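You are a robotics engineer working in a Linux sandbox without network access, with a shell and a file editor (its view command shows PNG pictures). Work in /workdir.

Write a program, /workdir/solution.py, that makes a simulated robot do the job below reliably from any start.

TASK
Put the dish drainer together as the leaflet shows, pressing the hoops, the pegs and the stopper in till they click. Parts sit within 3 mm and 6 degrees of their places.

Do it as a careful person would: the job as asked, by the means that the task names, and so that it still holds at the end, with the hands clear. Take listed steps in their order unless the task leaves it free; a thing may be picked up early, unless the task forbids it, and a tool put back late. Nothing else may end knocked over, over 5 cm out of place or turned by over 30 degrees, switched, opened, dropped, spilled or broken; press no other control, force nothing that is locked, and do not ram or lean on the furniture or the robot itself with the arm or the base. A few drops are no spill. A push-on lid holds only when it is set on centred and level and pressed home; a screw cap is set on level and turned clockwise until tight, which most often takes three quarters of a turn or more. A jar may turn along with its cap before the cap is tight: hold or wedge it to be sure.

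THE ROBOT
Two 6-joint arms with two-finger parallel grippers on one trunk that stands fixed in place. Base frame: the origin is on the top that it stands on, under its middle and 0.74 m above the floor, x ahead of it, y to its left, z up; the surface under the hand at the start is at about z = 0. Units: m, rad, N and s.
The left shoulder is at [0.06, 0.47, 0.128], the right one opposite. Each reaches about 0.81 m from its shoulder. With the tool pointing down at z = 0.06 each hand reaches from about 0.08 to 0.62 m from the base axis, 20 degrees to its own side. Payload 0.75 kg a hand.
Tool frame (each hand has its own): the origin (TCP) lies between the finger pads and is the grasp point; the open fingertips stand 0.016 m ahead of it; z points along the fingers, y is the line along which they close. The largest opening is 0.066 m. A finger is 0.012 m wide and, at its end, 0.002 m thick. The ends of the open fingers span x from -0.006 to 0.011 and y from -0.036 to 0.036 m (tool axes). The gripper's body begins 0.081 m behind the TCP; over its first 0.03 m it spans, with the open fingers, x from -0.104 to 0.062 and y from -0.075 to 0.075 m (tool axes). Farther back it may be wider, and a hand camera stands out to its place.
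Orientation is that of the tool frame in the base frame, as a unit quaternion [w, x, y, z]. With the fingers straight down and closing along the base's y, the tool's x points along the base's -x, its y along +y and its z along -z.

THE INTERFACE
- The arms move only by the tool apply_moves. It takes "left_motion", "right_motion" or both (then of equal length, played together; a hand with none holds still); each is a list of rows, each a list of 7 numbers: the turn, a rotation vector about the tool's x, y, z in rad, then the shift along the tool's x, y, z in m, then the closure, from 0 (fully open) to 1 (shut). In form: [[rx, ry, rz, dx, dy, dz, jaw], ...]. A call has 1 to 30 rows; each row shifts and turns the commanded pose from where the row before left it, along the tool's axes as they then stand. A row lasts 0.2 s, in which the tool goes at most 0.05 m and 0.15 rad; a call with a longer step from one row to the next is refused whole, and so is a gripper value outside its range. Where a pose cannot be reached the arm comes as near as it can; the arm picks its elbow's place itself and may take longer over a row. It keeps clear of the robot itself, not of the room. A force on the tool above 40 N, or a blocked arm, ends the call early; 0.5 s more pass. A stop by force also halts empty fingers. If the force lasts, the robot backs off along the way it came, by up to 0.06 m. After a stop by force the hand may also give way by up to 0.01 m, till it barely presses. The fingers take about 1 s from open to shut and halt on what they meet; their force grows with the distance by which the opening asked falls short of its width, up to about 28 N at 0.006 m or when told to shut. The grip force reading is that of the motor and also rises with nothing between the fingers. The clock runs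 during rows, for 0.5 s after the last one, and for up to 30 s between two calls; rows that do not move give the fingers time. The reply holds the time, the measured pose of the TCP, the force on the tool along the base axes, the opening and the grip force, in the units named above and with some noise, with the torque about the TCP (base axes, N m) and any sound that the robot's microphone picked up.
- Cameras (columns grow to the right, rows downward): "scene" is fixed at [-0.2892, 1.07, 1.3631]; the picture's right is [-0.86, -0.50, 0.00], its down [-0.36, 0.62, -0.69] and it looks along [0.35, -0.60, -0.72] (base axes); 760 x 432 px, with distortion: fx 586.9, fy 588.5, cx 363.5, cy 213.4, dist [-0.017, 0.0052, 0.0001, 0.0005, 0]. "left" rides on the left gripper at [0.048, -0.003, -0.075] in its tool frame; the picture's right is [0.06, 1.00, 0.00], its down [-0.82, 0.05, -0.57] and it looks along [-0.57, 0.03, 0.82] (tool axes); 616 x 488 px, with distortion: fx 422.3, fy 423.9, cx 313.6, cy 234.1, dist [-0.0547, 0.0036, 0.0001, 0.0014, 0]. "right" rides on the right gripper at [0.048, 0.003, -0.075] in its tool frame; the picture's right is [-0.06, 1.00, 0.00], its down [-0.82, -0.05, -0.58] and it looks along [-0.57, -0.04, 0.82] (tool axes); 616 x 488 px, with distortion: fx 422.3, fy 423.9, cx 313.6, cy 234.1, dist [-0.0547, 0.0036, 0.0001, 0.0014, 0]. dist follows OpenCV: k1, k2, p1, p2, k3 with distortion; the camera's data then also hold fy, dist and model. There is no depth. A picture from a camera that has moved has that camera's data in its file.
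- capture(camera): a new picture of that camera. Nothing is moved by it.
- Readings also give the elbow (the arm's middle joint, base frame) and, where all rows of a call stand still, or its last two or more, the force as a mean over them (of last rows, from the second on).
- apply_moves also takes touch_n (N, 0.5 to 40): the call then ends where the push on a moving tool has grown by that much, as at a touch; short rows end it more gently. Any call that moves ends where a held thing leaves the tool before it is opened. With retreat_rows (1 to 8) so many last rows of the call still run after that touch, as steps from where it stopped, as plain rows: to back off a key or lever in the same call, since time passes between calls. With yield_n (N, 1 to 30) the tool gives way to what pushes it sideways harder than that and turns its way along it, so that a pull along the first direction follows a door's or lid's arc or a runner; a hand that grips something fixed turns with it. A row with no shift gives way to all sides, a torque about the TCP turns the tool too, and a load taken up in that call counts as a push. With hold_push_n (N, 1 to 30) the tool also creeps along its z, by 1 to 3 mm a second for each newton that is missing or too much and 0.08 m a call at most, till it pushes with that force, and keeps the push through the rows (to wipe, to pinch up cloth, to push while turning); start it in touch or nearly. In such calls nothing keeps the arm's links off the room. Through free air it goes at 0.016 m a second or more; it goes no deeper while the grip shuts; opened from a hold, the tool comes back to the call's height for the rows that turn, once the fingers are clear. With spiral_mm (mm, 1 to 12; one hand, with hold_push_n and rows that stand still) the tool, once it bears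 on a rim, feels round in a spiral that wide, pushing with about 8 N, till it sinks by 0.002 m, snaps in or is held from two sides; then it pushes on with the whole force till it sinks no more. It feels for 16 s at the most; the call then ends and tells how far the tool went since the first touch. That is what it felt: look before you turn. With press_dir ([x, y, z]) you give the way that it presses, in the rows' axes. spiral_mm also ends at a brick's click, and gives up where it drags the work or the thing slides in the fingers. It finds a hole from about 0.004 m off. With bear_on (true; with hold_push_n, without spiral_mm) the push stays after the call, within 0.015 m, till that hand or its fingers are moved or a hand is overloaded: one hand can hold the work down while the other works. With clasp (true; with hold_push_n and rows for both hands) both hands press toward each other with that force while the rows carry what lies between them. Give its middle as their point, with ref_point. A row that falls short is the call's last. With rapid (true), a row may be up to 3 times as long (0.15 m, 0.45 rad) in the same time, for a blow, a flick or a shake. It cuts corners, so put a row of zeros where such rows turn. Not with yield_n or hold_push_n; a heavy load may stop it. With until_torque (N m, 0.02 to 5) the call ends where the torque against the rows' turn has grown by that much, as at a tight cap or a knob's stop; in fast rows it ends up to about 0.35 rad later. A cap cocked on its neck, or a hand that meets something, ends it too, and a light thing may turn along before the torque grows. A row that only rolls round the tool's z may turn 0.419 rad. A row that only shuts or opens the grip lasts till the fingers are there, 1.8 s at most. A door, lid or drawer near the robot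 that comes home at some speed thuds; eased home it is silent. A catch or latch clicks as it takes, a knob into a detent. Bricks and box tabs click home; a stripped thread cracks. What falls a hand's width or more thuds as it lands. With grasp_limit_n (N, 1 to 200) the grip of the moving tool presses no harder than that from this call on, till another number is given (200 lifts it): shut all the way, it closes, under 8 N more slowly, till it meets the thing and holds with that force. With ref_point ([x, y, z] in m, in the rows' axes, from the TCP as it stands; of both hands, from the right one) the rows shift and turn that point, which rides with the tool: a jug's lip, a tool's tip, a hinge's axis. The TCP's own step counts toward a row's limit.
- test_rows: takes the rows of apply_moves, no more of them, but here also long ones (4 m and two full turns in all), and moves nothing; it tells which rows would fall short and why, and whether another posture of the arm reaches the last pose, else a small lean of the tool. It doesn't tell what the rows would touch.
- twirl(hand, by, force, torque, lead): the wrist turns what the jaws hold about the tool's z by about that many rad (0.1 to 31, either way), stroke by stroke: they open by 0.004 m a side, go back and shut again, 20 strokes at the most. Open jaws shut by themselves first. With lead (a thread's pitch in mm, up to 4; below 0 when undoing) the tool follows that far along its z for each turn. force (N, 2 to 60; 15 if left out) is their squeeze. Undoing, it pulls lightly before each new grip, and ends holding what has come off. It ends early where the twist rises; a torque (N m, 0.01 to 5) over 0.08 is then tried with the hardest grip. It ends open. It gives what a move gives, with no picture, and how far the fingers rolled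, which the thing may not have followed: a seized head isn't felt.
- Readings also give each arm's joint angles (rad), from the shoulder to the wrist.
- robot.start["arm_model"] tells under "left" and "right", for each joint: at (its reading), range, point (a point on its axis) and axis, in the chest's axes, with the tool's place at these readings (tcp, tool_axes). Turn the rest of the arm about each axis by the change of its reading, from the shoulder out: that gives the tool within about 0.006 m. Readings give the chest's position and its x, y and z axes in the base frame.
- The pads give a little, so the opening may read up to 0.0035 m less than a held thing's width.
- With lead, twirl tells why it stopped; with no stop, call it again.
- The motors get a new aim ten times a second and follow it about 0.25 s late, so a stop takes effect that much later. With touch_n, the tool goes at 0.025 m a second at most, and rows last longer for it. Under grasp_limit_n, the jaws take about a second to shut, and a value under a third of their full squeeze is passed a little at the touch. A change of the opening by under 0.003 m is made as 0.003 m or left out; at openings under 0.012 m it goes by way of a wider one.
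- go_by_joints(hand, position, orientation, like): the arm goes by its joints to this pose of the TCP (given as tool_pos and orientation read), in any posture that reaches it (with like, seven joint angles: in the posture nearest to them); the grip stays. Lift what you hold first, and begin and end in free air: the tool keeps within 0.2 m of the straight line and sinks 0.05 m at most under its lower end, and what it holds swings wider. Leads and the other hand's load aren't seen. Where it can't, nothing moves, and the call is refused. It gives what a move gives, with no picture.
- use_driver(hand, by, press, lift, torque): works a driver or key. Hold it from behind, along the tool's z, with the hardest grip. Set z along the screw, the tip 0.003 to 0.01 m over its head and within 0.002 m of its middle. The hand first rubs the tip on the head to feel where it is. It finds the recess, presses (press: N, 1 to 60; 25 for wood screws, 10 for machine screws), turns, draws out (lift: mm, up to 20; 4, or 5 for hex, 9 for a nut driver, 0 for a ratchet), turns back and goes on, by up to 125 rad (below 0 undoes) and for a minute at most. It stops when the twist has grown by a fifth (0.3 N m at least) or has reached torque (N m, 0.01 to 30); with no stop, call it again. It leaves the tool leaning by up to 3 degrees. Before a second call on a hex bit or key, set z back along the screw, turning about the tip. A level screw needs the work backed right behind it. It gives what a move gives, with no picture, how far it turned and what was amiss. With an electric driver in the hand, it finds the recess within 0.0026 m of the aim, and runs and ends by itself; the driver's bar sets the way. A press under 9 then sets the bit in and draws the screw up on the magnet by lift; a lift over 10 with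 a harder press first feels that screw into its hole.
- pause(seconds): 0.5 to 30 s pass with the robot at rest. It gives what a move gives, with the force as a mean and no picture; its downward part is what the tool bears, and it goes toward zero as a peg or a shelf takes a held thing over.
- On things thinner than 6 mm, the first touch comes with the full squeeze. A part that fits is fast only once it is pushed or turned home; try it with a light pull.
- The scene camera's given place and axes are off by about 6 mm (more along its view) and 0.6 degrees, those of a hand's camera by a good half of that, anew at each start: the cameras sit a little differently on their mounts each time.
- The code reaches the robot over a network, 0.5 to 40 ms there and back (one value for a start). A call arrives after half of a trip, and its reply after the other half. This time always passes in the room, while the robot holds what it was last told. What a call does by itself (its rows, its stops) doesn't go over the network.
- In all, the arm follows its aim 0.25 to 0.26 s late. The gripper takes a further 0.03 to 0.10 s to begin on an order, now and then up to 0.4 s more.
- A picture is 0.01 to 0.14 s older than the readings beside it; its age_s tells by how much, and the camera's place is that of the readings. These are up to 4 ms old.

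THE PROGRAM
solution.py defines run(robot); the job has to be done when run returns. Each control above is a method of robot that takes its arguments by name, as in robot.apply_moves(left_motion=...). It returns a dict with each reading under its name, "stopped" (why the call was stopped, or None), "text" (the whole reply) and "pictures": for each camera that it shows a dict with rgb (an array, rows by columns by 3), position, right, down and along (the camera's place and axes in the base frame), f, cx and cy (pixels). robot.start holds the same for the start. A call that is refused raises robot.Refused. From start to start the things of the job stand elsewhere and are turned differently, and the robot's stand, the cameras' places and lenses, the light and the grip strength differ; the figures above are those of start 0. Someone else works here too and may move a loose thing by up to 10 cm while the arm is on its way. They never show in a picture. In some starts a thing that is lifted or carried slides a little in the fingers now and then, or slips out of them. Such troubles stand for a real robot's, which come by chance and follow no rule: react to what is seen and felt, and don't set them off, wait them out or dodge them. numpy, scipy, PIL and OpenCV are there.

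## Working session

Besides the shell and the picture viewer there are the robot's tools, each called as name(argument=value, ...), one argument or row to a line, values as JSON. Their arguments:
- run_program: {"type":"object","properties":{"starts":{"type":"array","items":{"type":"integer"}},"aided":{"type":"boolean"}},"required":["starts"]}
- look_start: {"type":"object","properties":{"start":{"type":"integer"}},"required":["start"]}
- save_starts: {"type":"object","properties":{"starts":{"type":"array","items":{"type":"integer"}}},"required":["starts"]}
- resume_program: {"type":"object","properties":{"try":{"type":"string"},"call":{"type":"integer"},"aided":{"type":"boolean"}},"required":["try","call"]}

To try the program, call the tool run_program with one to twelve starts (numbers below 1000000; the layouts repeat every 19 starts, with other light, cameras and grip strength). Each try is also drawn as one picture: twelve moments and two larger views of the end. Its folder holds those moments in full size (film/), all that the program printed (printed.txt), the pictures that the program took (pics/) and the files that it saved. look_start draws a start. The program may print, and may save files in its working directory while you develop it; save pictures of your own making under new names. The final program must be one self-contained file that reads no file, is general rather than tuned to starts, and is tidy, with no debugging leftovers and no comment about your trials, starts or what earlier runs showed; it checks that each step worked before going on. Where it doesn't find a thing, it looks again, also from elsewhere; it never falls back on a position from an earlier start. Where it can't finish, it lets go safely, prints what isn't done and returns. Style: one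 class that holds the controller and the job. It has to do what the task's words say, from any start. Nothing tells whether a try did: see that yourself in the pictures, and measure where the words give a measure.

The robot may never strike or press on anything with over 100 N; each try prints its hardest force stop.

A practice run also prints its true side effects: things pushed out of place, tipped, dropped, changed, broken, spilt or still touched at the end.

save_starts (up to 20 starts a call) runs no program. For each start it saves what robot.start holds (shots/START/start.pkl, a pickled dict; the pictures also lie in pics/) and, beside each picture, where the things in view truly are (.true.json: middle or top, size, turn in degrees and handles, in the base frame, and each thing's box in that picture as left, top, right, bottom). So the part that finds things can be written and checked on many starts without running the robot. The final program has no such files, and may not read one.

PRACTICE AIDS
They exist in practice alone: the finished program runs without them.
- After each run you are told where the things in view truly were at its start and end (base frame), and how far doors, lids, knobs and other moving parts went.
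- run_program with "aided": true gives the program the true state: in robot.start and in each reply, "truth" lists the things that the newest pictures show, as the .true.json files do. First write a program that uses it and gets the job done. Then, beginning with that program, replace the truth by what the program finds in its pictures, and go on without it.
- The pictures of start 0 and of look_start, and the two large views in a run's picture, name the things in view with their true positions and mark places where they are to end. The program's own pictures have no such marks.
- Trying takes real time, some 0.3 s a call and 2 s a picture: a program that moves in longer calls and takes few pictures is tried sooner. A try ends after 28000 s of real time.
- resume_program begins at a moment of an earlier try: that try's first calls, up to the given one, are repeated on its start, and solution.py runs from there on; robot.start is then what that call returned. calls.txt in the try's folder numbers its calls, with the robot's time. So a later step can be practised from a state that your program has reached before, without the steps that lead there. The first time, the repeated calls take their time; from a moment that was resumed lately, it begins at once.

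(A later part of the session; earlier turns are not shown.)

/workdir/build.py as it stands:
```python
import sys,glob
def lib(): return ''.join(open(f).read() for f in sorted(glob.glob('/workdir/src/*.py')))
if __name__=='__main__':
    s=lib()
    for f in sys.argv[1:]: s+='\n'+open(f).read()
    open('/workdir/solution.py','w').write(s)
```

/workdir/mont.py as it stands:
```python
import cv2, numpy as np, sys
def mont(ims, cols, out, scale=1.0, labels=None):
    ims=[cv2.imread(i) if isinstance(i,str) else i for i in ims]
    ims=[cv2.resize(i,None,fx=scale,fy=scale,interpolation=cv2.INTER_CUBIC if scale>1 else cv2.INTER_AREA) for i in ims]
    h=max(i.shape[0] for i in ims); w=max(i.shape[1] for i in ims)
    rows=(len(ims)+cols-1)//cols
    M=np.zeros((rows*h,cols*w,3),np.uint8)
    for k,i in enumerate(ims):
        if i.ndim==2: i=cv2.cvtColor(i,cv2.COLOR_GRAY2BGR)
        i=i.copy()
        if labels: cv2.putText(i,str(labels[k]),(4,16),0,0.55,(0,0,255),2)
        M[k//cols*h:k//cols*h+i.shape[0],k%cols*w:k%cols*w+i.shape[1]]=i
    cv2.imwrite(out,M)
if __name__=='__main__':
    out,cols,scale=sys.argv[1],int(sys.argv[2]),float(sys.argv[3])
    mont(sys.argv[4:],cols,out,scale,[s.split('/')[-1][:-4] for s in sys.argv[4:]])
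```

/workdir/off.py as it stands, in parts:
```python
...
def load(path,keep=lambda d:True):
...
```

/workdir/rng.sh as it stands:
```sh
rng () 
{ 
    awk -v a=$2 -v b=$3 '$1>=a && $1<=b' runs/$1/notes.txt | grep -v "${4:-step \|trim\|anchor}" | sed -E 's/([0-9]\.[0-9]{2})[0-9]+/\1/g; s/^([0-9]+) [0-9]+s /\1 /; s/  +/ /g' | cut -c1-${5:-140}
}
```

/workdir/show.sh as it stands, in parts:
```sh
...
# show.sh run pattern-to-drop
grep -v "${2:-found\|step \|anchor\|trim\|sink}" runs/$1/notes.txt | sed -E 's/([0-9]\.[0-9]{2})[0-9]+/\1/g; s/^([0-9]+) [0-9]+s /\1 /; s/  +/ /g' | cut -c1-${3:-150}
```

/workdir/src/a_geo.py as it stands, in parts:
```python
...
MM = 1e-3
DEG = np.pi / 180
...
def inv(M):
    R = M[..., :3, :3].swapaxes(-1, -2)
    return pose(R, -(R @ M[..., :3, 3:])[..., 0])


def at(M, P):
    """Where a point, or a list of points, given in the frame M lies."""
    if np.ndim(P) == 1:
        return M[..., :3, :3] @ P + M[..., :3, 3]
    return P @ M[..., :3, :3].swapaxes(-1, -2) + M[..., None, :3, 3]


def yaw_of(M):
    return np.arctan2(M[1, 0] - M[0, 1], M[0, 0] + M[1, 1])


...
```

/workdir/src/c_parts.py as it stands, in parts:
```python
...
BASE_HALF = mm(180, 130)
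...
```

```bash
cd /workdir && . rng.sh; grep -h "leaflet" runs/009_start8/notes.txt runs/012_start8/notes.txt | cut -c1-200; grep -H "leaflet" runs/01*/notes.txt | cut -c1-120; cat off.py; cat t36.py | head -50
```

```text
42 80s leaflet 148 0.5896414342629482 [0.46 0.11 0.  ]
runs/010_start10/notes.txt:42 85s leaflet 106 0.9814814814814815 [0.55 0.06 0.  ]
runs/010_start12/notes.txt:42 82s leaflet 106 0.9636363636363636 [0.54 0.07 0.  ]
runs/010_start13/notes.txt:40 78s leaflet 193 0.919047619047619 [0.55 0.06 0.  ]
runs/010_start14/notes.txt:43 89s leaflet 126 0.9921259842519685 [0.55 0.04 0.  ]
runs/010_start15/notes.txt:42 81s leaflet 186 0.9393939393939394 [0.5  0.02 0.  ]
runs/010_start16/notes.txt:42 75s leaflet 80 1.0 [0.55 0.12 0.  ]
runs/010_start17/notes.txt:45 86s leaflet 149 0.93125 [0.56 0.07 0.  ]
runs/010_start18/notes.txt:44 83s leaflet 101 0.9805825242718447 [0.5  0.02 0.  ]
runs/010_start30/notes.txt:43 85s leaflet 138 0.9261744966442953 [0.56 0.06 0.  ]
runs/010_start9/notes.txt:42 77s leaflet 145 0.9415584415584416 [0.55 0.07 0.  ]
runs/011_start0/notes.txt:44 76s leaflet 137 0.8896103896103896 [0.54 0.07 0.  ]
runs/011_start1/notes.txt:44 80s leaflet 101 1.0 [0.5  0.01 0.  ]
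runs/011_start11/notes.txt:43 75s leaflet 166 0.9171270718232044 [0.55 0.06 0.  ]
runs/011_start13/notes.txt:45 74s leaflet 164 0.8723404255319149 [0.55 0.06 0.  ]
runs/011_start15/notes.txt:44 80s leaflet 149 0.9738562091503268 [0.5  0.02 0.  ]
runs/011_start17/notes.txt:44 78s leaflet 159 0.9352941176470588 [0.56 0.07 0.  ]
runs/011_start2/notes.txt:42 76s leaflet 115 0.7931034482758621 [0.51 0.07 0.  ]
runs/011_start5/notes.txt:41 63s leaflet 194 0.9748743718592965 [0.55 0.06 0.  ]
runs/011_start7/notes.txt:45 75s leaflet 122 0.8905109489051095 [0.55 0.01 0.  ]
runs/011_start9/notes.txt:43 74s leaflet 213 0.9638009049773756 [0.55 0.07 0.  ]
runs/012_start10/notes.txt:45 96s leaflet 107 0.981651376146789 [0.55 0.06 0.  ]
runs/012_start11/notes.txt:42 76s leaflet 181 0.9890710382513661 [0.56 0.06 0.  ]
runs/012_start12/notes.txt:43 89s leaflet 115 0.8778625954198473 [0.54 0.07 0.  ]
runs/012_start14/notes.txt:43 84s leaflet 177 0.9943820224719101 [0.55 0.05 0.  ]
runs/012_start16/notes.txt:42 83s leaflet 158 0.9875 [0.55 0.12 0.  ]
runs/012_start18/notes.txt:43 84s leaflet 125 0.8928571428571429 [0.5  0.02 0.  ]
runs/012_start3/notes.txt:43 95s leaflet 209 0.885593220338983 [0.5 0.  0. ]
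runs/012_start4/notes.txt:43 80s leaflet 106 0.9814814814814815 [0.56 0.04 0.  ]
runs/012_start6/notes.txt:44 83s leaflet 118 0.9365079365079365 [0.5  0.05 0.  ]
runs/012_start8/notes.txt:42 80s leaflet 148 0.5896414342629482 [0.46 0.11 0.  ]
import build,pickle,time,json,sys,glob
from mont import mont
open('/workdir/_lib.py','w').write(build.lib()); exec(compile(build.lib(),'/workdir/_lib.py','exec'))
np.set_printoptions(precision=2,suppress=True,linewidth=200)
def cover_fingers(v,mount,opening,m):
    v.free=np.ones_like(v.free); v.free=covered(v,finger_hulls(v.cam@inv(mount),opening),m).free
def draw(view,things,z=1.5,around=None,crop=None,mask=True,col=(0,255,0),gamma=1):
    src=view.rgb[:,:,::-1]
    if gamma!=1: src=(255*(src/255.)**gamma).astype(np.uint8)
    im=cv2.resize(src,None,fx=z,fy=z,interpolation=cv2.INTER_CUBIC)
    for form,M in things:
        k=samples(view,form,M,around); P,out,_=edges_from(form,at(inv(M),view.cam[:3,3])); _,uv,n=edge_pixels(view,form,k,M,P[k],out[k])
        for u,m in zip(uv,n):
            t=np.array([-m[1],m[0]])*1.0; a=((u-t+0.5)*z-0.5)*16; b=((u+t+0.5)*z-0.5)*16
            cv2.line(im,tuple(a.astype(int).tolist()),tuple(b.astype(int).tolist()),col,1,cv2.LINE_AA,4)
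    if mask:
        cs,_=cv2.findContours(cv2.resize((~view.free).astype(np.uint8),im.shape[1::-1],interpolation=cv2.INTER_NEAREST),cv2.RETR_LIST,cv2.CHAIN_APPROX_SIMPLE); cv2.drawContours(im,cs,-1,(255,0,255),1)
    if crop is not None:
        x,y,w,h=[int(c*z) for c in crop]; x=max(0,min(x,im.shape[1]-w)); y=max(0,min(y,im.shape[0]-h)); im=im[y:y+h,x:x+w]
    return im
def load(path,keep=lambda d:True):
    L=pickle.load(open(path+'/log.pkl','rb')); V=[]; F=[f for f in sorted(glob.glob(path+'/pics/*.png'),key=lambda f:int(f.split('/')[-1].split('_')[0])) if '/000_' not in f]
    for d,f in zip(L['views'],F):
        if not keep(d): continue
        name,kw,r=L['log'][d['n']-1]; p=r['pictures'][d['hand']]
        if 'rgb' not in p: p=dict(p,rgb=cv2.imread(f)[:,:,::-1].copy())
        v=make_view(p,d['cam']); cover_fingers(v,d['mount'],d['opening'],4)
        v.given=camera_pose(p); v.truth=r.get('truth'); v.__dict__.update({k:x for k,x in d.items() if k!='cam'}); V.append(v)
    L['V']=V; return L
def recal(L,dz=0):
    for v in L['V']:
        off,mount,gm,root=L['cal'][v.hand]; v.q=solve_joints(SHOULDER[v.hand],v.given@inv(gm)); v.cam=shift(EZ*dz)@tool_at(root,v.q+off)@mount; v.mount=mount; cover_fingers(v,mount,v.opening,4)
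from t27 import *
def report(job,choice):
    if not choice: print('    none'); return
    arm,part,g,t,k=choice; T=part.pose@g.turns[t]@g.tools[k]; gp=job.clearance(arm,solve_joints(arm.root,T)[None],job.surroundings(without=[part]),g.openings[k])[0]
    print('    gap %.1f'%(gp/MM),'own cost %.2f'%g.costs[k],'lean %.0f'%(np.arccos(-T[2,2])/DEG),end=' ')
    if not g.askew:
        seat=[s for s in job.seats if s.kind is part.kind and not s.part][0]; pr=job.prospects(part,seat)
        print('pass %.1f'%(passing_costs(part.kind,g.tools[k],g.widths[k])+pr[arm.other.hand]).min(),end='')
    print()
if __name__=='__main__':
  for c in CASES:
    job,part=rebuild(*c[:3]); job.note=lambda *w: print('  ',*w,end=''); print(c[0],c[1]); t=time.time()
    try: report(job,job.makeshift_pick([part]))
    except DeadEnd as e: print(e)
    print('    %.0fs'%(time.time()-t))grep: runs/009_start8/notes.txt: No such file or directory
```

```bash
cd /workdir && ls runs/012_start8 shots shots/8 | head -60; python3 -c "
import pickle
t=pickle.load(open('truth19.pkl','rb'))
print(type(t)); x=t[8]; print(x if len(str(x))<3000 else str(x)[:3000])"
```

```text
runs/012_start8:
calls.txt
film.png
log.pkl
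notes.txt
printed.txt
solution.py

shots:
0
1
10
11
12
13
14
15
16
17
18
2
3
4
5
6
7
8
9

shots/8:
pics
start.pkl
<class 'dict'>
[{'name': 'drainer base', 'centre': [0.381, 0.073, 0.018], 'size': [0.36, 0.26, 0.036], 'yaw': -86.0, 'tilt': 0, 'foot_top_z': [0.0, 0.036], 'box': [-14, -28, 497, 269]}, {'name': 'cutlery holder', 'centre': [0.5, -0.258, 0.057], 'size': [0.054, 0.072, 0.095], 'yaw': 62.0, 'tilt': 0, 'foot_top_z': [0.009, 0.104]}, {'name': 'cutlery divider', 'centre': [0.333, -0.316, 0.066], 'size': [0.047, 0.008, 0.114], 'yaw': -93.0, 'tilt': 0, 'foot_top_z': [0.009, 0.123]}, {'name': 'cutlery holder', 'centre': [0.49, -0.374, 0.057], 'size': [0.054, 0.072, 0.095], 'yaw': -108.0, 'tilt': 0, 'foot_top_z': [0.009, 0.104]}, {'name': 'cutlery divider', 'centre': [0.264, -0.312, 0.066], 'size': [0.047, 0.008, 0.114], 'yaw': -93.0, 'tilt': 0, 'foot_top_z': [0.009, 0.123]}, {'name': 'tall plate hoop', 'centre': [0.503, 0.371, 0.07], 'size': [0.012, 0.108, 0.122], 'yaw': -7.0, 'tilt': 0, 'foot_top_z': [0.009, 0.131], 'box': [585, 356, 642, 387]}, {'name': 'tall plate hoop', 'centre': [0.459, 0.376, 0.07], 'size': [0.012, 0.108, 0.122], 'yaw': -7.0, 'tilt': 0, 'foot_top_z': [0.009, 0.131]}, {'name': 'tall plate hoop', 'centre': [0.414, 0.381, 0.07], 'size': [0.012, 0.108, 0.122], 'yaw': -7.0, 'tilt': 0, 'foot_top_z': [0.009, 0.131], 'box': [544, 186, 570, 206]}, {'name': 'low plate hoop', 'centre': [0.369, 0.387, 0.05], 'size': [0.012, 0.108, 0.082], 'yaw': -7.0, 'tilt': 0, 'foot_top_z': [0.009, 0.091], 'box': [573, 131, 644, 177]}, {'name': 'low plate hoop', 'centre': [0.325, 0.392, 0.05], 'size': [0.012, 0.108, 0.082], 'yaw': -7.0, 'tilt': 0, 'foot_top_z': [0.009, 0.091], 'box': [606, 69, 642, 92]}, {'name': 'low plate hoop', 'centre': [0.28, 0.397, 0.05], 'size': [0.012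, 0.108, 0.082], 'yaw': -7.0, 'tilt': 0, 'foot_top_z': [0.009, 0.091]}, {'name': 'low plate hoop', 'centre': [0.235, 0.402, 0.05], 'size': [0.012, 0.108, 0.082], 'yaw': -7.0, 'tilt': 0, 'foot_top_z': [0.009, 0.091]}, {'name': 'glass peg', 'centre': [0.26, -0.189, 0.062], 'size': [0.013, 0.013, 0.105], 'yaw': -93.0, 'tilt': 0, 'foot_top_z': [0.009, 0.114]}, {'name': 'glass peg', 'centre': [0.315, -0.192, 0.062], 'size': [0.013, 0.013, 0.105], 'yaw': -93.0, 'tilt': 0, 'foot_top_z': [0.009, 0.114]}, {'name': 'glass peg', 'centre': [0.37, -0.195, 0.062], 'size': [0.013, 0.013, 0.105], 'yaw': -93.0, 'tilt': 0, 'foot_top_z': [0.009, 0.114]}, {'name': 'glass peg', 'centre': [0.425, -0.197, 0.062], 'size': [0.013, 0.013, 0.105], 'yaw': -93.0, 'tilt': 0, 'foot_top_z': [0.009, 0.114]}]
```

```bash
cd /workdir && ls shots/8/pics; python3 - <<'E'
import json,glob
for s in range(19):
    for f in glob.glob(f'shots/{s}/pics/*scene*.true.json'):
        t=json.load(open(f))
        t=t if isinstance(t,list) else t.get('things',t)
        for x in t:
            if 'leaf' in x['name'] or 'base' in x['name']: print(s,{k:x[k] for k in x if k in('name','centre','size','yaw','tilt')})
E
cat src/d_vision.py
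```

```text
000_left.json
000_left.png
000_left.true.json
000_right.json
000_right.png
000_right.true.json
000_scene.json
000_scene.png
000_scene.true.json
0 {'name': 'drainer base', 'centre': [0.387, 0.067, 0.018], 'size': [0.36, 0.26, 0.036], 'yaw': -94.0, 'tilt': 0}
1 {'name': 'drainer base', 'centre': [0.271, 0.025, 0.018], 'size': [0.36, 0.26, 0.036], 'yaw': 175.0, 'tilt': 0}
2 {'name': 'drainer base', 'centre': [0.282, 0.068, 0.018], 'size': [0.36, 0.26, 0.036], 'yaw': 12.0, 'tilt': 0}
3 {'name': 'drainer base', 'centre': [0.34, 0.019, 0.018], 'size': [0.36, 0.26, 0.036], 'yaw': -86.0, 'tilt': 0}
4 {'name': 'drainer base', 'centre': [0.373, 0.055, 0.018], 'size': [0.36, 0.26, 0.036], 'yaw': -93.0, 'tilt': 0}
5 {'name': 'drainer base', 'centre': [0.378, 0.081, 0.018], 'size': [0.36, 0.26, 0.036], 'yaw': -91.0, 'tilt': 0}
6 {'name': 'drainer base', 'centre': [0.255, 0.068, 0.018], 'size': [0.36, 0.26, 0.036], 'yaw': 83.0, 'tilt': 0}
7 {'name': 'drainer base', 'centre': [0.295, 0.059, 0.018], 'size': [0.36, 0.26, 0.036], 'yaw': -25.0, 'tilt': 0}
8 {'name': 'drainer base', 'centre': [0.381, 0.073, 0.018], 'size': [0.36, 0.26, 0.036], 'yaw': -86.0, 'tilt': 0}
9 {'name': 'drainer base', 'centre': [0.382, 0.052, 0.018], 'size': [0.36, 0.26, 0.036], 'yaw': -91.0, 'tilt': 0}
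10 {'name': 'drainer base', 'centre': [0.357, 0.052, 0.018], 'size': [0.36, 0.26, 0.036], 'yaw': 84.0, 'tilt': 0}
11 {'name': 'drainer base', 'centre': [0.382, 0.07, 0.018], 'size': [0.36, 0.26, 0.036], 'yaw': -95.0, 'tilt': 0}
12 {'name': 'drainer base', 'centre': [0.303, 0.07, 0.018], 'size': [0.36, 0.26, 0.036], 'yaw': -4.0, 'tilt': 0}
13 {'name': 'drainer base', 'centre': [0.392, 0.048, 0.018], 'size': [0.36, 0.26, 0.036], 'yaw': -89.0, 'tilt': 0}
14 {'name': 'drainer base', 'centre': [0.383, 0.063, 0.018], 'size': [0.36, 0.26, 0.036], 'yaw': -91.0, 'tilt': 0}
15 {'name': 'drainer base', 'centre': [0.327, -0.001, 0.018], 'size': [0.36, 0.26, 0.036], 'yaw': -93.0, 'tilt': 0}
16 {'name': 'drainer base', 'centre': [0.303, 0.067, 0.018], 'size': [0.36, 0.26, 0.036], 'yaw': -19.0, 'tilt': 0}
17 {'name': 'drainer base', 'centre': [0.386, 0.062, 0.018], 'size': [0.36, 0.26, 0.036], 'yaw': -87.0, 'tilt': 0}
18 {'name': 'drainer base', 'centre': [0.282, -0.013, 0.018], 'size': [0.36, 0.26, 0.036], 'yaw': -171.0, 'tilt': 0}


# ------------------------------------------------------------------ pictures

FINGER_HULLS = [mm(-3, 0, 17, 8, 0, 17, -3, 2.5, 17, 8, 2.5, 17,
                   -24, 7, -45, 18, 5, -33, -24, 28, -45, 18, 24, -33),
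                mm(18, 5, -31, 18, 29, -31, 25, 5, -41, 25, 30, -41, -24, 7, -45, -24, 28, -45,
                   -18, 7, -62, -18, 30, -62, 21, 7, -62, 21, 30, -62)]
BINS = 16


def camera_pose(picture):
    U, _, V = np.linalg.svd(np.c_[picture["right"], picture["down"], picture["along"]])
    return pose(U @ V, picture["position"])


def make_view(picture, cam):
    """A picture prepared for measuring, with the camera's pose `cam`."""
    rgb = np.asarray(picture["rgb"])
    smooth = cv2.GaussianBlur(rgb.astype(np.float32), (0, 0), 0.7)
    return Record(rgb=rgb, smooth=smooth, cam=cam,
                  focal=(float(picture["f"]), float(picture.get("fy", picture["f"]))),
                  centre=(float(picture["cx"]), float(picture["cy"])),
                  dist=[float(k) for k in picture.get("dist", np.zeros(5))],
                  size=rgb.shape[1::-1], free=np.ones(rgb.shape[:2], bool))


def moved_view(view, cam):
    return Record(**{**vars(view), "cam": cam})


def pixels(view, x, y, z):
    """Pixels of points in the camera's frame; those behind it fall far outside the picture."""
    k1, k2, p1, p2, k3 = view.dist
    x, y = x / np.maximum(z, 1e-3), y / np.maximum(z, 1e-3)
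    r2 = np.minimum(x * x + y * y, 2.0)
    g = 1 + r2 * (k1 + r2 * (k2 + r2 * k3))
    cross = 2 * np.clip(x * y, -1, 1)
    u = (x * g + p1 * cross + p2 * (r2 + 2 * np.minimum(x * x, 2))) * view.focal[0] + view.centre[0]
    v = (y * g + p2 * cross + p1 * (r2 + 2 * np.minimum(y * y, 2))) * view.focal[1] + view.centre[1]
    return np.stack([np.where(z > 5e-3, u, -1e4), v], -1)


def project(view, P):
    return pixels(view, *np.moveaxis((P - view.cam[:3, 3]) @ view.cam[:3, :3], -1, 0))


def in_picture(view, uv, margin=3):
    """Which pixels lie in the picture and are not covered."""
    u, v = uv[..., 0], uv[..., 1]
    inside = (np.minimum(u, v) > margin) & (u < view.size[0] - 1 - margin) & (v < view.size[1] - 1 - margin)
    return inside & view.free[(v * inside + 0.5).astype(int), (u * inside + 0.5).astype(int)]


def covered(view, hulls, margin):
    """The view without the pixels that these convex bodies, given by their corners, cover."""
    mask = np.zeros(view.free.shape, np.uint8)
    for corners in hulls:
        uv = project(view, corners)
        uv = np.clip(uv[uv[:, 0] > -9e3], -4e3, 4e3)
        if len(uv):
            cv2.fillConvexPoly(mask, cv2.convexHull(uv.round().astype(np.int32)), 1)
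    return Record(**{**vars(view), "free": view.free & (cv2.dilate(mask, disc(margin)) == 0)})


def finger_hulls(tool, opening):
    return [at(tool, (piece.reshape(-1, 3) + EY * opening / 2) * (1, side, 1))
            for piece, side in itertools.product(FINGER_HULLS, (1, -1))]


def solid_hulls(solids):
    return at(solids.poses, solids.half[:, None] * list(itertools.product((1, -1), repeat=3)))


def disc(radius):
    return cv2.getStructuringElement(cv2.MORPH_ELLIPSE, (2 * radius + 1,) * 2)


def edge_pixels(view, form, k, M, P, out):
    """Pixels of the edge points and the picture's normals there, toward the brighter side."""
    R, P = M[..., :3, :3].swapaxes(-1, -2), at(M, P)
    uv = project(view, P)
    normal = unit(project(view, P + 1e-4 * form.edges[k, 3:6] @ R) - uv)[..., ::-1] * (1, -1)
    side = np.sum((project(view, P + 1e-4 * out @ R) - uv) * normal, -1) * form.edges[k, 12]
    return P, uv, normal * np.where(side > 0, -1, 1)[..., None]


def samples(view, form, M, around=None):
    """The numbers of the edge points of a shape at pose M that the view can see."""
    k, P, _ = visible_edges(form, at(inv(M), view.cam[:3, 3]),
                            lambda P: in_picture(view, project(view, at(M, P))))
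    if around is not None:
        eye, P = view.cam[:3, 3], at(M, P)
        k = k[~hidden(around, eye, P, 0.5 * MM) & ~behind_balls(around.balls, eye, P)]
    return k


def expect(view, form, k, M):
    """Pixels and normals of some edge points, and how they move as the shape is nudged."""
    P, out, _ = edges_from(form, at(inv(M), view.cam[:3, 3]))
    P, uv, normal = edge_pixels(view, form, k, M, P[k], out[k])
    pull = np.sum((project(view, P + 1e-5 * np.eye(3)[:, None]) - uv) * normal, 2).T / 1e-5
    return uv, normal, np.c_[pull, np.cross(P - M[:3, 3], pull)]


def measure(view, form, k, M, reach):
    """How far, in pixels, the picture's edges lie from the shape's, and how strong they are."""
    uv, normal, J = expect(view, form, k, M)
    s = np.arange(-reach - 1.5, reach + 1.6, 0.5)
    grid = (uv[:, None, None] + s[:, None] * normal[:, None, None]
            + np.array([-1, 0, 1])[:, None, None] * (normal[:, ::-1] * (1, -1))[:, None, None])
    colours = cv2.remap(view.smooth, grid.reshape(-1, len(s), 2).astype(np.float32), None,
                        cv2.INTER_CUBIC, borderMode=cv2.BORDER_REPLICATE)
    profile = colours.reshape(len(k), 3, len(s), 3).mean(1)
    change = profile[:, 2:] - profile[:, :-2]
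    tint = form.edges[k, 13].astype(int)
    slope = np.where(tint[:, None] == WHITE, length(change @ TINTS[[WHITE, GREY]].T),
                     np.einsum("nsc,nc->ns", change, TINTS[tint]))
    before, top, after, s = slope[:, :-2], slope[:, 1:-1], slope[:, 2:], s[2:-2]
    merit = np.minimum(top, 12 + 0.15 * top) * np.exp(-(s / reach) ** 2)
    merit *= (top >= before) & (top > after) & (top > 1.5)
    best = np.arange(len(k)), merit.argmax(1)
    bend = np.minimum(before[best] - 2 * top[best] + after[best], -1e-6)
    found = (merit[best] > 0) & in_picture(view, uv, 1)
    offset = np.where(found, s[best[1]] + 0.25 * (before[best] - after[best]) / bend, 0)
    return offset, top[best] * found, J * found[:, None]


def fit(views, form, start, prior, around=None, reaches=(8, 5, 3, 2, 2)):
    """Fits a shape's pose to the edges in the views, held toward `start` by the prior. Tells
    how many edge points should show, and how many of them and what share were hit."""
    M = start
    for step, reach in enumerate(reaches):
        if step % 2 == 0:
            seen = [(view, samples(view, form, M, around)) for view in views]
        found = [measure(view, form, k, M, reach) for view, k in seen if len(k)]
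        if not found:
            return Record(pose=start, shown=0, hits=0, share=0.0, merit=0.0)
        offset, strength, J = (np.concatenate(column) for column in zip(*found))
        trust, d = np.minimum(strength / 10, 1) ** 2, np.zeros(6)
        for scale in (0.7, 0.4, 0.25, 0.25):
            weight = trust / (1 + ((offset - J @ d) / (scale * reach)) ** 2) ** 2
            info = J.T @ (J * weight[:, None])
            d = np.linalg.solve(info + prior, J.T @ (weight * offset) + prior @ gap(start, M))
        M = nudge(M, d)
    good = (strength > 2.5) & (np.abs(offset - J @ d) < 1)
    return Record(pose=M, shown=len(good), hits=int(good.sum()), share=good.mean(),
                  merit=good.sum() * good.mean() ** 2)


def edge_maps(view, tint, blur):
    """How much each pixel's surroundings look like an edge of each direction, from 0 to 255."""
    image = cv2.GaussianBlur(view.smooth, (0, 0), 0.9)
    slopes = np.array([[cv2.Sobel(image @ TINTS[mix], cv2.CV_32F, *order) / 8
                        for order in ((1, 0), (0, 1))]
                       for mix in ((WHITE, GREY) if tint == WHITE else (tint,))])
    sizes = np.hypot(slopes[:, 0], slopes[:, 1]) + 1e-3
    gx, gy = np.where(sizes[0] > sizes[-1], slopes[0], slopes[-1]) / sizes.max(0)
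    weight = 255 / (1 + ((3.5 if tint <= WOOD else 7) / sizes.max(0)) ** 2) * view.free
    maps = []
    for a in np.arange(BINS // 2 if tint == WHITE else BINS) * 2 * np.pi / BINS:
        along = gx * np.float32(np.cos(a)) + gy * np.float32(np.sin(a))
        along = along * (along if tint == WHITE else np.maximum(along, 0))
        spread = cv2.dilate((along * along * along * weight).astype(np.uint8), disc(blur // 2))
        maps.append(cv2.GaussianBlur(spread, (0, 0), 0.5 * blur))
    return np.array(maps * (BINS // len(maps)))


def likeness(views, form, blur, most):
    """A function that tells for many poses how well the views bear out `most` of a shape's
    edge points there, from 0 to 1."""
    E = form.edges[np.unique(np.linspace(0, len(form.edges) - 1, most).astype(int))].astype(np.float32)
    P, along, face, other_face, inside, radius = *np.split(E[:, :12].T, 4), E[:, 12], E[:, 14]
    side = np.cross(along, face + other_face, axis=0)
    tints, layer = np.unique(E[:, 13].astype(int), return_inverse=True)
    maps = [np.array([edge_maps(view, tint, blur) for tint in tints]) for view in views]

    def tally(view, edges, poses):
        C = (inv(view.cam) @ poses).astype(np.float32)
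        eye = inv(C)[:, :3, 3].astype(np.float32)
        facing, other, sense = (eye @ v - np.sum(P * v, 0) for v in (face, other_face, side))
        spots, tangents = C[:, :3, :3] @ P + C[:, :3, 3:], C[:, :3, :3] @ along
        out = np.cross(spots, tangents, axis=1)
        out *= (np.where((sense > 0) & (radius == 0), -1, 1).astype(np.float32)
                / np.sqrt(np.sum(out * out, 1) + 1e-12))[:, None]
        uv = pixels(view, *np.moveaxis(spots + radius * out, 1, 0))
        counts = in_picture(view, uv) & (facing * other <= 0) & ((sense <= 0) | (radius == 0))
        u, v = np.moveaxis((uv * counts[..., None] + 0.5).astype(int), -1, 0)
        bins = np.arctan2(-inside * out[:, 1], -inside * out[:, 0]) * (BINS / (2 * np.pi))
        values = edges[layer, np.rint(bins).astype(int) % BINS, v, u]
        return np.array([np.sum(values * counts, 1) / 255, counts.sum(1)])

    def score(poses):
        total, count = np.hstack([sum(tally(*pair, block) for pair in zip(views, maps))
                                  for block in np.array_split(poses, len(poses) * most // 40000 + 1)])
        return total / (count + 0.15 * len(E) * len(views))
    return score


def best_poses(scores, poses, n, angle=15 * DEG, axes=(0, 2)):
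    """The n best of the poses that differ from each other in their places or in these axes."""
    poses, chosen = poses[np.argsort(-scores)[:60 * n]], []
    while len(poses) and len(chosen) < n:
        chosen.append(poses[0].copy())
        alike = np.sum(poses[:, :3, axes] * poses[0, :3][:, axes], 1).min(1) > np.cos(angle)
        poses = poses[~alike | (length(poses[:, :3, 3] - poses[0, :3, 3]) > 0.012)]
    return np.array(chosen)


def best_fit(views, form, poses, blur, prior, around):
    reaches = (1.5 * blur + 1, 1.5 * blur + 1, blur + 2, blur + 1, 4, 3, 2, 2)
    return max((fit(views, form, M, prior, around, reaches) for M in poses),
               key=lambda found: found.merit)


def search(views, form, turns, places, blur, prior, around=None, tries=5, most=100):
    """The best fit of a shape that starts from one of these rotations and places."""
    poses = pose(turns[:, None], places).reshape(-1, 4, 4)
    scores = likeness(views, form, blur, most)(poses)
    return best_fit(views, form, best_poses(scores, poses, tries), blur, prior, around)


def hunt(views, kind, poses, around, random):
    """The best fit of a part that is reached from any of these rough poses, as they are moved
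    at random toward better likeness in ever sharper pictures."""
    axes, finalists = (2,) if len(kind.turns) > 2 else (0, 2), []
    for blur, most, keep in ((9, 40, 400), (5, 80, 120), (3, 160, 50)):
        score = likeness(views, kind.form, blur, most)
        if blur < 9:
            poses = np.concatenate([poses, poses @ pose(about(0, np.pi))])
        poses = best_poses(score(poses), poses, keep, 2.5 * blur * DEG, axes)
        finalists += list(poses[:6])
        spread = 0.7 * blur * MM * np.repeat((1, 1.6 / kind.size), 3)
        for share in (1, 1, 0.7, 0.7, 0.5, 0.5, 0.3):
            steps = random.normal(size=(16, len(poses), 6)) * spread * share
            steps[0] = 0
            moved = nudge(np.tile(poses, (16, 1, 1)), steps.reshape(-1, 6))
            poses = moved.reshape(16, -1, 4, 4)[score(moved).reshape(16, -1).argmax(0), range(len(poses))]
    finalists += list(best_poses(score(poses), poses, 10, 8 * DEG, axes))
    return best_fit(views, kind.form, finalists, 3, stiffness(5 * MM, 15 * DEG), around)


def coloured(views, tint, places):
    """For each place, the share of the views that show it in this colour."""
    yes, seen = np.zeros((2, len(places)))
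    for view in views:
        uv = project(view, places)
        inside = in_picture(view, uv)
        colours = np.log(view.smooth[tuple(uv[inside].round().astype(int).T[::-1])] + 8)
        (r, g, b), shade = colours.T, colours - np.log(np.percentile(view.rgb[::8, ::8], 85, (0, 1)) + 8)
        yes[inside] += {RED: (r - g > 0.75) & (g - b < 0.5), TEAL: g - r > 0.25,
                        ORANGE: (r - g > 0.3) & (g - b > 0.38) & (r - b > 0.76) & (r > 4.9),
                        WHITE: (shade.min(1) > -0.85) & (np.ptp(shade, axis=1) < 0.3)}[tint]
        seen[inside] += 1
    return yes / (seen + 0.5)


def resting(kind, spots, solids, random):
    """Poses in which a part might come to rest over these spots. It is let down on the solids,
    upright or turned at random, and unless upright it is tipped the way that it sinks."""
    corner, cell = spots[:, :2].min(0) - 0.1, 4 * MM
    heights = np.zeros((np.ptp(spots[:, :2], axis=0) // cell + 0.21 // cell).astype(int), np.float32)
    for hull in sorted(solid_hulls(solids), key=lambda hull: hull[:, 2].max()):
        if 0 < hull[:, 2].max() < 0.14:
            cells = np.rint((hull[:, :2] - corner) / cell).astype(np.int32)[:, ::-1]
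            cv2.fillConvexPoly(heights, cv2.convexHull(cells), float(hull[:, 2].max()))

    def height(R, spots):
        P = R @ kind.skin[:, :3].T
        cells = np.rint((P[:, :2] + (spots[:, :2] - corner)[..., None]) / cell).astype(int)
        return np.max(heights[cells[:, 0], cells[:, 1]] + kind.skin[:, 3] - P[:, 2], 1)

    poses = []
    for n, block in enumerate(np.array_split(spots, len(spots) // 2000 + 4)):
        standing = n % 4 == 0
        R = rot(random.normal(0, 0.08 if standing else 2, block.shape))
        R = R @ about(2, random.uniform(0, 2 * np.pi, len(block)))
        low = height(R, block)
        for step in () if standing else np.geomspace(0.5, 0.04, 14):
            tipped = rot(random.normal(0, step, block.shape) * (1, 1, 0)) @ R
            lower = height(tipped, block)
            better = lower < low
            R[better], low[better] = tipped[better], lower[better]
        poses.append(pose(R, np.c_[block[:, :2], low]))
    return np.concatenate(poses)


def rough_poses(views, kind, middle, reach, solids, random, n):
    """Where to begin the hunt for a part: a white one wherever it could rest, another
    wherever the views show its colour."""
    if kind.tint == WHITE:
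        poses = resting(kind, middle + random.uniform(-reach, reach, (n, 3)), solids, random)
        if kind is HOLDER:
            return poses
        white = sum(coloured(views, WHITE, at(poses, z * EZ)) for z in mm(-40, -15, 15, 40))
        return poses[white >= np.quantile(white, 0.6)]
    places = grid(np.r_[middle[:2], 0.07], (reach, reach, 0.066), 0.004)
    votes = coloured(views, kind.tint, places) ** 8 + 1e-30
    places = places[random.choice(len(places), n, p=votes / votes.sum())]
    own = kind.patch[random.integers(len(kind.patch), size=(2, n))].mean(0)
    poses = pose(rot(random.normal(0, 2, (n, 3))), places) @ shift(-own)
    return poses[(poses[:, 2] @ np.c_[kind.skin[:, :3], np.ones(len(kind.skin))].T).min(1) > -8 * MM]


def believable(views, kind, found, around, hits, share, colour=0.55):
    """Whether a fit has enough edges, is not sunk in other things and, unless the part is
    hollow, has its colour."""
    sunk = solid_gaps(around, placed(found.pose, kind.balls)) < -4 * MM
    body = at(found.pose, (kind.patch + kind.patch.mean(0)) / 2)
    return (found.hits > hits and found.share > share and sunk.mean() < 0.4
            and (kind is HOLDER or coloured(views, kind.tint, body).mean() > colour))
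```

View /workdir/shots/8/pics/000_scene.png

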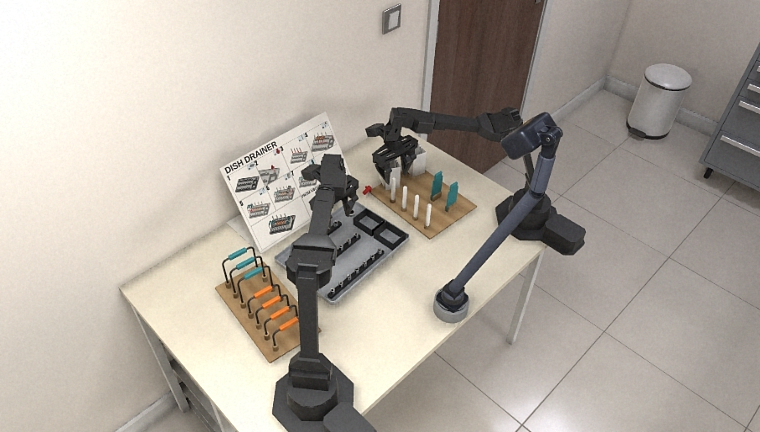

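```bash
cd /workdir && cat > /tmp/l.py <<'E'
from off import *
for r in sorted(glob.glob('runs/01*')):
    L=pickle.load(open(r+'/log.pkl','rb')); F=L['fixtures']; M=F['leaflet']; B=F['base']
    c=at(B,np.array([(x,y,0) for x in(-1,1) for y in(-1,1)])*np.r_[BASE_HALF,0])
    print(r[5:],M[:3,3]/MM,round(yaw_of(M)/DEG,1),'base far %.0f'%(c[:,0].max()/MM),'gap %.0f'%(-at(inv(M),c)[:,0].max()/MM),'dy %.0f'%((M[1,3]-B[1,3])/MM))
E
python3 /tmp/l.py 2>&1 || (cp /tmp/l.py l1.py; python3 l1.py)
```

```text
010_start10 [547.38  55.38   2.02] 1.9 base far 506 gap 36 dy 1
010_start12 [542.19  71.13   3.73] 1.0 base far 488 gap 52 dy 0
010_start13 [547.14  56.88   1.86] -0.4 base far 533 gap 13 dy 42
010_start14 [551.76  44.93   2.58] -1.1 base far 514 gap 40 dy -20
010_start15 [502.4   17.29   2.4 ] 0.6 base far 465 gap 35 dy 14
010_start16 [552.15 118.99   2.35] 0.8 base far 512 gap 40 dy 50
010_start17 [559.7   70.65   2.31] 0.2 base far 531 gap 30 dy 11
010_start18 [504.28  15.16   2.27] 0.4 base far 484 gap 21 dy 26
010_start30 [556.24  58.52   1.9 ] -0.5 base far 533 gap 25 dy -10
010_start9 [552.94  66.68   1.85] -0.6 base far 515 gap 39 dy 15
011_start0 [542.48  66.77   1.49] 0.9 base far 519 gap 21 dy -6
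011_start1 [501.18  12.98   1.83] 0.2 base far 459 gap 41 dy -13
011_start11 [554.96  56.43   2.59] -0.2 base far 533 gap 23 dy -11
011_start13 [546.88  57.16   1.85] -0.4 base far 518 gap 27 dy 12
011_start15 [503.17  16.91   2.27] 0.7 base far 466 gap 36 dy 14
011_start17 [559.26  70.27   2.29] 0.3 base far 530 gap 30 dy 11
011_start2 [508.44  67.96   1.87] -0.5 base far 488 gap 20 dy 1
011_start5 [546.08  60.3    2.03] -0.0 base far 506 gap 40 dy -21
011_start7 [554.25   5.31   2.81] 0.7 base far 512 gap 41 dy -53
011_start9 [551.78  66.52   2.48] -0.5 base far 515 gap 39 dy 15
012_start10 [546.81  55.49   2.35] 1.8 base far 506 gap 36 dy 1
012_start11 [555.25  56.94   2.27] -0.2 base far 533 gap 23 dy -11
012_start12 [544.27  68.69   2.61] 1.5 base far 489 gap 52 dy -2
012_start14 [552.13  45.34   2.47] -1.1 base far 514 gap 40 dy -19
012_start16 [552.63 118.68   2.47] 0.7 base far 512 gap 40 dy 50
012_start18 [504.25  15.84   2.41] 0.3 base far 484 gap 21 dy 27
012_start3 [501.07   4.41   2.21] -0.6 base far 480 gap 19 dy -10
012_start4 [562.84  42.34   1.79] 0.8 base far 520 gap 40 dy -13
012_start6 [503.1   53.99   2.35] -0.6 base far 409 gap 96 dy -11
012_start8 [458.02 106.74   3.79] 3.9 base far 524 gap -52 dy 32
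```

```bash
cd /workdir && cat runs/01*/notes.txt | grep -o "heard: [a-z, ]*" | sort | uniq -c; for r in runs/010* runs/011* runs/012*; do n=$(grep -c "pop" $r/notes.txt); [ $n -gt 0 ] && echo $r $(grep "pop" $r/notes.txt | cut -d' ' -f1 | tr '\n' ' '); done; for r in 012_start8:924 012_start10:560; do echo == $r; awk -v a=${r#*:} '$1>=a' runs/${r%:*}/notes.txt | grep "===== \|heard\|stopped" | grep -v "stopper 0" | cut -c1-70 | sed -E 's/^([0-9]+) [0-9]+s /\1 /; s/  +/ /g' | tr '\n' ';' | cut -c1-2500; echo; done
```

```text
     24 heard: pop
      1 heard: pop, pop, pop
      1 heard: pop, thud
    375 heard: snap
      1 heard: snap, pop
      1 heard: snap, thud
     18 heard: thud
      4 heard: thud, thud
runs/010_start12 589
runs/010_start13 766 1159 1325 2018 2158 2256 2296 2352 2476 2856 2894 3347 3394 3449
runs/011_start1 780 782
runs/011_start13 341
runs/011_start7 567
runs/012_start10 534 1405 1406
runs/012_start8 867 1531 1756 1769 1788
== 012_start8:924
924 ===== peg 1;948 # ['stopped in row 2 (left hand): the force on the tool p;983 ===== peg 1;1011 ===== peg 2;1064 # ['stopped in row 2 (left hand): the force on the tool ;1066 ===== peg 2;1095 ===== peg 3;1149 ===== peg 3;1183 ===== peg 4;1244 ===== peg 4;1275 ===== low hoop 5;1301 # ['stopped in row 2 (left hand): the force on the tool ;1346 # ['stopped in row 2 (left hand): the force on the tool ;1356 ===== low hoop 6;1415 # ['stopped in row 2 (left hand): the force on the tool ;1443 ===== low hoop 7;1459 # ['heard: snap'];1469 ===== low hoop 8;1491 # ['stopped in row 2 (left hand): the force on the tool ;1508 # ['stopped in row 2 (left hand): the force on the tool ;1530 # ['stopped in row 2 (left hand): the force on the tool ;1531 # ['heard: pop'];1532 # ['heard: snap'];1540 ===== tall hoop 9;1618 #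 ['stopped in row 2 (left hand): the force on the tool ;1627 ===== tall hoop 10;1693 # ['stopped in row 2 (left hand): the force on the tool ;1703 ===== tall hoop 11;1756 # ['heard: pop'];1766 # ['heard: snap'];1769 # ['heard: pop'];1769 ===== tall hoop 11;1786 # ['heard: snap'];1788 # ['heard: pop'];1797 ===== tall hoop 11;

== 012_start10:560
646 ===== peg 1;697 ===== peg 1;732 ===== peg 2;758 # ['stopped in row 2 (right hand): the force on the tool ;795 ===== peg 2;826 ===== peg 3;876 ===== peg 3;905 ===== peg 4;957 ===== peg 4;986 ===== low hoop 5;1071 ===== low hoop 6;1109 # ['stopped in row 2 (left hand): the force on the tool ;1111 ===== low hoop 6;1138 # ['stopped in row 2 (left hand): the force on the tool ;1163 ===== low hoop 7;1216 ===== low hoop 7;1245 ===== low hoop 8;1279 # ['stopped in row 2 (left hand): the force on the tool ;1315 ===== tall hoop 9;1346 # ['heard: snap'];1351 ===== tall hoop 10;1390 # ['heard: snap'];1394 ===== tall hoop 11;1405 # ['heard: pop'];1406 # ['heard: snap, pop'];1634 ===== peg 1;1666 ===== peg 2;1687 # ['stopped in row 2 (right hand): the force on the tool;1696 ===== peg 3;1729 ===== peg 4;1759 ===== low hoop 5;1787 # ['heard: snap'];1797 ===== low hoop 6;
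```

```bash
cd /workdir && . rng.sh; rng 012_start10 1415 1490 'step \|trim\|press\|fixture' 110 | head -60; for r in runs/010*; do echo -n "$(grep -o 'snap' $r/notes.txt | wc -l)/$(grep -o 'pop' $r/notes.txt | wc -l) "; done; rng 010_start12 580 600 'step \|trim\|anchor' 100
```

```text
1415 refit tall hoop 7 0.54 [-0.42 -0.35 0.18 0.31 0.13 -0.12]
1415 SETBACK the tall hoop is not where it was
1415 ===== stopper 0
1437 anchor 31 0.4 [ 0.11 -0.25 0.21 0.05 0.08 0.02]
1437 anchor 21 0.5 [ 0.13 -0.24 0.16 0.03 0.06 -0.02]
1437 anchor 6 0.5 [-0.02 -0.16 0.02 0.01 -0. -0.02]
1437 anchor 4 0.67 [-0.02 -0.16 0.05 0.02 0.01 0.03]
1437 anchor 87 0.55 [ 0.14 -0.15 -0.31 0.14 0.12 -0.11]
1437 anchor 86 0.61 [ 0.32 1.1 -1.27 -0.28 0.2 -0.08]
1437 anchor 18 0.45 [-0.05 -0.46 0.21 0.06 0. 0.02]
1437 anchor 9 0.53 [ 0.02 -0.23 0.14 0.04 0.02 0.01]
1437 hunt tall hoop 558 0.9 [348.17 409.1 13.69]
1437 found tall hoop [348.17 409.1 13.69] [ 1. -0.04 0.04]
1440 anchor 0 0.0 [0. 0. 0. 0. 0. 0.]
1442 anchor 0 0.0 [0. 0. 0. 0. 0. 0.]
1444 anchor 4 1.0 [-0.19 0.03 0.16 0.02 0.02 0.02]
1444 hunt tall hoop 727 0.86 [348.17 408.94 13.77]
1444 found tall hoop [348.17 408.94 13.77] [ 1. -0.04 0.03]
1446 anchor 38 0.58 [-0.48 -0.54 0.3 -0.08 -0.17 0.08]
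1448 anchor 229 0.56 [-0.4 0.65 -0.25 -0.05 0.08 0. ]
1451 anchor 27 0.6 [-0.32 -0.48 0.26 0.01 -0.07 0.03]
1451 refit stopper 81 0.76 [-0.02 -0.26 0.68 -0.91 0.24 -0. ]
1451 check [-0.02 -0.26 0.68 -0.91 0.24 -0. ]
1451 fingertips left 0.0 [0.28 0.2 0.04]
1475 anchor 54 0.71 [-0.38 -0.58 0.21 -0.05 0.01 0.23]
1477 anchor 250 0.68 [ 0.03 -0.45 -0.12 0.01 -0.1 0.07]
1479 anchor 190 0.62 [-0.22 -0.06 -0.11 -0.36 0.15 -0.14]
1479 refit stopper 56 0.53 [ 0.04 -0.52 0.05 0.36 -1.29 0. ]
1479 SETBACK the stopper does not sit in its place
1489 anchor 257 0.72 [-0.31 0.12 -0.17 -0.12 -0.13 0.04]
1489 anchor 210 0.68 [ 0.12 0.51 0.57 -0.12 -0.14 -0.05]
1489 anchor 178 0.62 [ 0.08 0.5 -0.15 0.02 0.06 0.03]
1489 anchor 308 0.71 [-0.07 0.03 -0.16 0.09 -0.18 0.13]
1489 anchor 304 0.73 [-0.09 -0.07 -0.61 0.05 -0.18 0.09]
1489 refit low hoop 224 0.87 [ 0.09 -0.36 0.73 0.22 0.1 -0.05]
1489 refit low hoop 236 0.9 [-0.01 -0.24 0.79 0.1 0.03 -0.12]
1489 refit low hoop 231 0.86 [ 0.17 -0.51 0.46 0.31 0.06 -0.23]
1489 refit peg 88 0.92 [ 0.06 -0.74 -1.68 0.39 0.72 -0. ]
1489 refit peg 126 0.98 [-0.05 0.3 1.57 -0.44 0.35 0. ]
1489 refit peg 230 0.97 [ 0.29 -0.18 1.13 -0.03 0.38 -0. ]
1489 hunt stopper 166 0.99 [279.14 198.69 23.42]
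1489 ===== stopper 0
12/0 12/1 24/16 12/0 12/0 12/0 12/0 12/0 12/0 12/0 580 dip 2.57 -2.3 [ 0.55 -0.27 13.08 0.17 0.13 0.04]
581 dip -1.28 -4.0 [ 0.15 -0.41 9.21 0.49 0.3 0.05]
582 sink 0.9 [ 0.93 0.3 2.66 0.1 -0.12 -0.1 ]
583 sink 1.1 [ 1.23 -0.24 1.85 0.02 -0.21 -0.1 ]
584 press 2.45 [-4.6 10.5 1.9] [ 0.27 3.27 -2.2 -0.83 0.76 0.38] 11.1 [ 1.19 -0.48 0.96 0.1 -0.12 -0
585 press 2.35 [-2.7 10.7 4.3] [ 1.81 8.92 -10.89 -0.85 3.77 0.57] 11.1 [ 2.46 -1.6 0.86 0.1 -0.12 -
586 press 2.35 [-1. 1.8 10. ] [ 1.81 8.92 -10.89 -0.85 3.77 0.57] 11.1 [ 2.46 -1.6 0.86 0.1 -0.12 -0
587 press 2.26 [ 1.1 -1.1 15.7] [ 1.98 9.36 -11.26 0.98 4.52 1.88] 11.1 [ 3. -1.2 0.76 0.18 -0.2 -0.
588 # ['heard: snap']
588 press -3.35 [ 1.4 -3.7 17.5] [-1.72 10.37 6.22 -0.26 -1.35 -3.13] 9.0 [-0.75 2.13 -4.85 0.82 0.1
589 # ['heard: pop']
592 refit tall hoop 84 0.92 [-0.13 -0.03 1.61 0.45 -0.06 -0.1 ]
592 check [-0.13 -0.03 1.61 0.45 -0.06 -0.1 ]
592 ===== holder 12
592 pick holder right 0.72 w54 at [ 0. 18.7 28.75] tilt 30
595 refit holder 80 0.78 [-1.17 -0.58 -0.31 -0.02 0.17 0.71]
```

```bash
cd /workdir && . rng.sh; rng 012_start14 352 368 'step \|trim\|anchor' 130; echo; rng 012_start16 432 448 'step \|trim\|anchor' 130; echo; grep "=====\|SETBACK\|DEAD\|INJECT\|lost\|MOVED" runs/012_start16/notes.txt | awk '$1>600' | cut -c1-100 | head -30; python3 -c "
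import pickle
L=pickle.load(open('runs/012_start16/log.pkl','rb'))
print([list(d) for n,k,d in L['log'] if n=='capture'][3])"
```

```text
352 press 0.00 [ 0.2 1.2 19.6] [-1.39 4.57 3.92 1.14 -4.2 -3.62] 11.1 [-0.09 -0.45 -1.49 -0.16 0.18 0.05]
356 refit low hoop 79 0.89 [ 0.25 0.34 0.6 0.33 -0.07 -0.21]
356 check [ 0.25 0.34 0.6 0.33 -0.07 -0.21]
356 ===== low hoop 6
356 pick low hoop left 0.34 w12 at [ 0. 1.5 37. ] tilt 0 
360 refit low hoop 23 0.68 [-0.69 -0.51 0.77 -0.12 0.73 0.21]
362 near 4.21 -0.71
363 near 4.20 -0.98
364 near 4.40 0.25
364 at grip 34.0 [-0.1 0.09 0.26 0.08 0.13 0.2 ]
365 shut 11.1 12.0 32.8 [ 0.22 0.89 -1.05 -0.17 -0.11 0.2 ]
366 # ['stopped in row 7 (left hand): the held thing left the tool; the commanded pose is now the measured one']
366 SETBACK the left arm was stopped: stopped in row 7 (left hand): the held thing left the tool; the commanded pose is now the me
367 lost low hoop [0.27 0.41 0.08]

432 press 1.75 [ 3.1 -8.5 21. ] [ 0.15 1.49 3.16 -2.05 -4.78 1.68] 11.0 [-0.5 0.01 0.25 -0.23 0.16 -0.32]
436 refit low hoop 58 0.71 [-0.04 0.22 -0.23 0.57 0.84 0.08]
436 check [-0.04 0.22 -0.23 0.57 0.84 0.08]
436 ===== low hoop 8
436 pick low hoop left 1.59 w12 at [ 0. -1.5 44. ] tilt 0 
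440 refit low hoop 24 0.67 [ 0.65 0.14 0.89 -0.68 -1.17 0.02]
442 near 3.27 0.77
443 near 3.38 0.31
444 near 3.30 -0.45
444 at grip 22.0 [ 0.06 0.48 -0.46 0.13 -0.11 0.14]
445 shut 11.0 12.0 33.5 [ 0.06 0.48 -0.56 0.13 -0.11 0.14]
446 # ['stopped in row 5 (left hand): the held thing left the tool; the commanded pose is now the measured one']
446 SETBACK the left arm was stopped: stopped in row 5 (left hand): the held thing left the tool; the commanded pose is now the me
447 lost low hoop [0.36 0.4 0.08]

669 1541s SETBACK the tall hoop has shifted in the fingers
669 1541s ===== tall hoop 9
712 1586s ===== tall hoop 10
748 1639s ===== tall hoop 11
797 1707s ===== holder 12
919 1869s ===== holder 13
1037 2005s SETBACK the holder does not go into its seat
1050 2029s ===== holder 13
1057 2047s SETBACK the holder has shifted in the fingers
1057 2047s ===== holder 13
1156 2159s ===== divider 14
1159 2164s SETBACK the divider is not where it was
1172 2189s ===== divider 14
1327 2504s INJECT drop divider [ 319.62 -156.63  137.38]
1329 2505s SETBACK injected
1330 2506s lost divider [ 0.32 -0.16  0.15]
1350 2552s ===== divider 14
1368 2583s SETBACK the divider is not where it was
1368 2583s ===== divider 14
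1451 2693s ===== divider 15
1451 2693s DEAD END no divider is to be seen
1463 2717s ===== divider 15
1603 2998s DEAD END no divider is to be seen
['stopped', 'taken', 'pictures']
```

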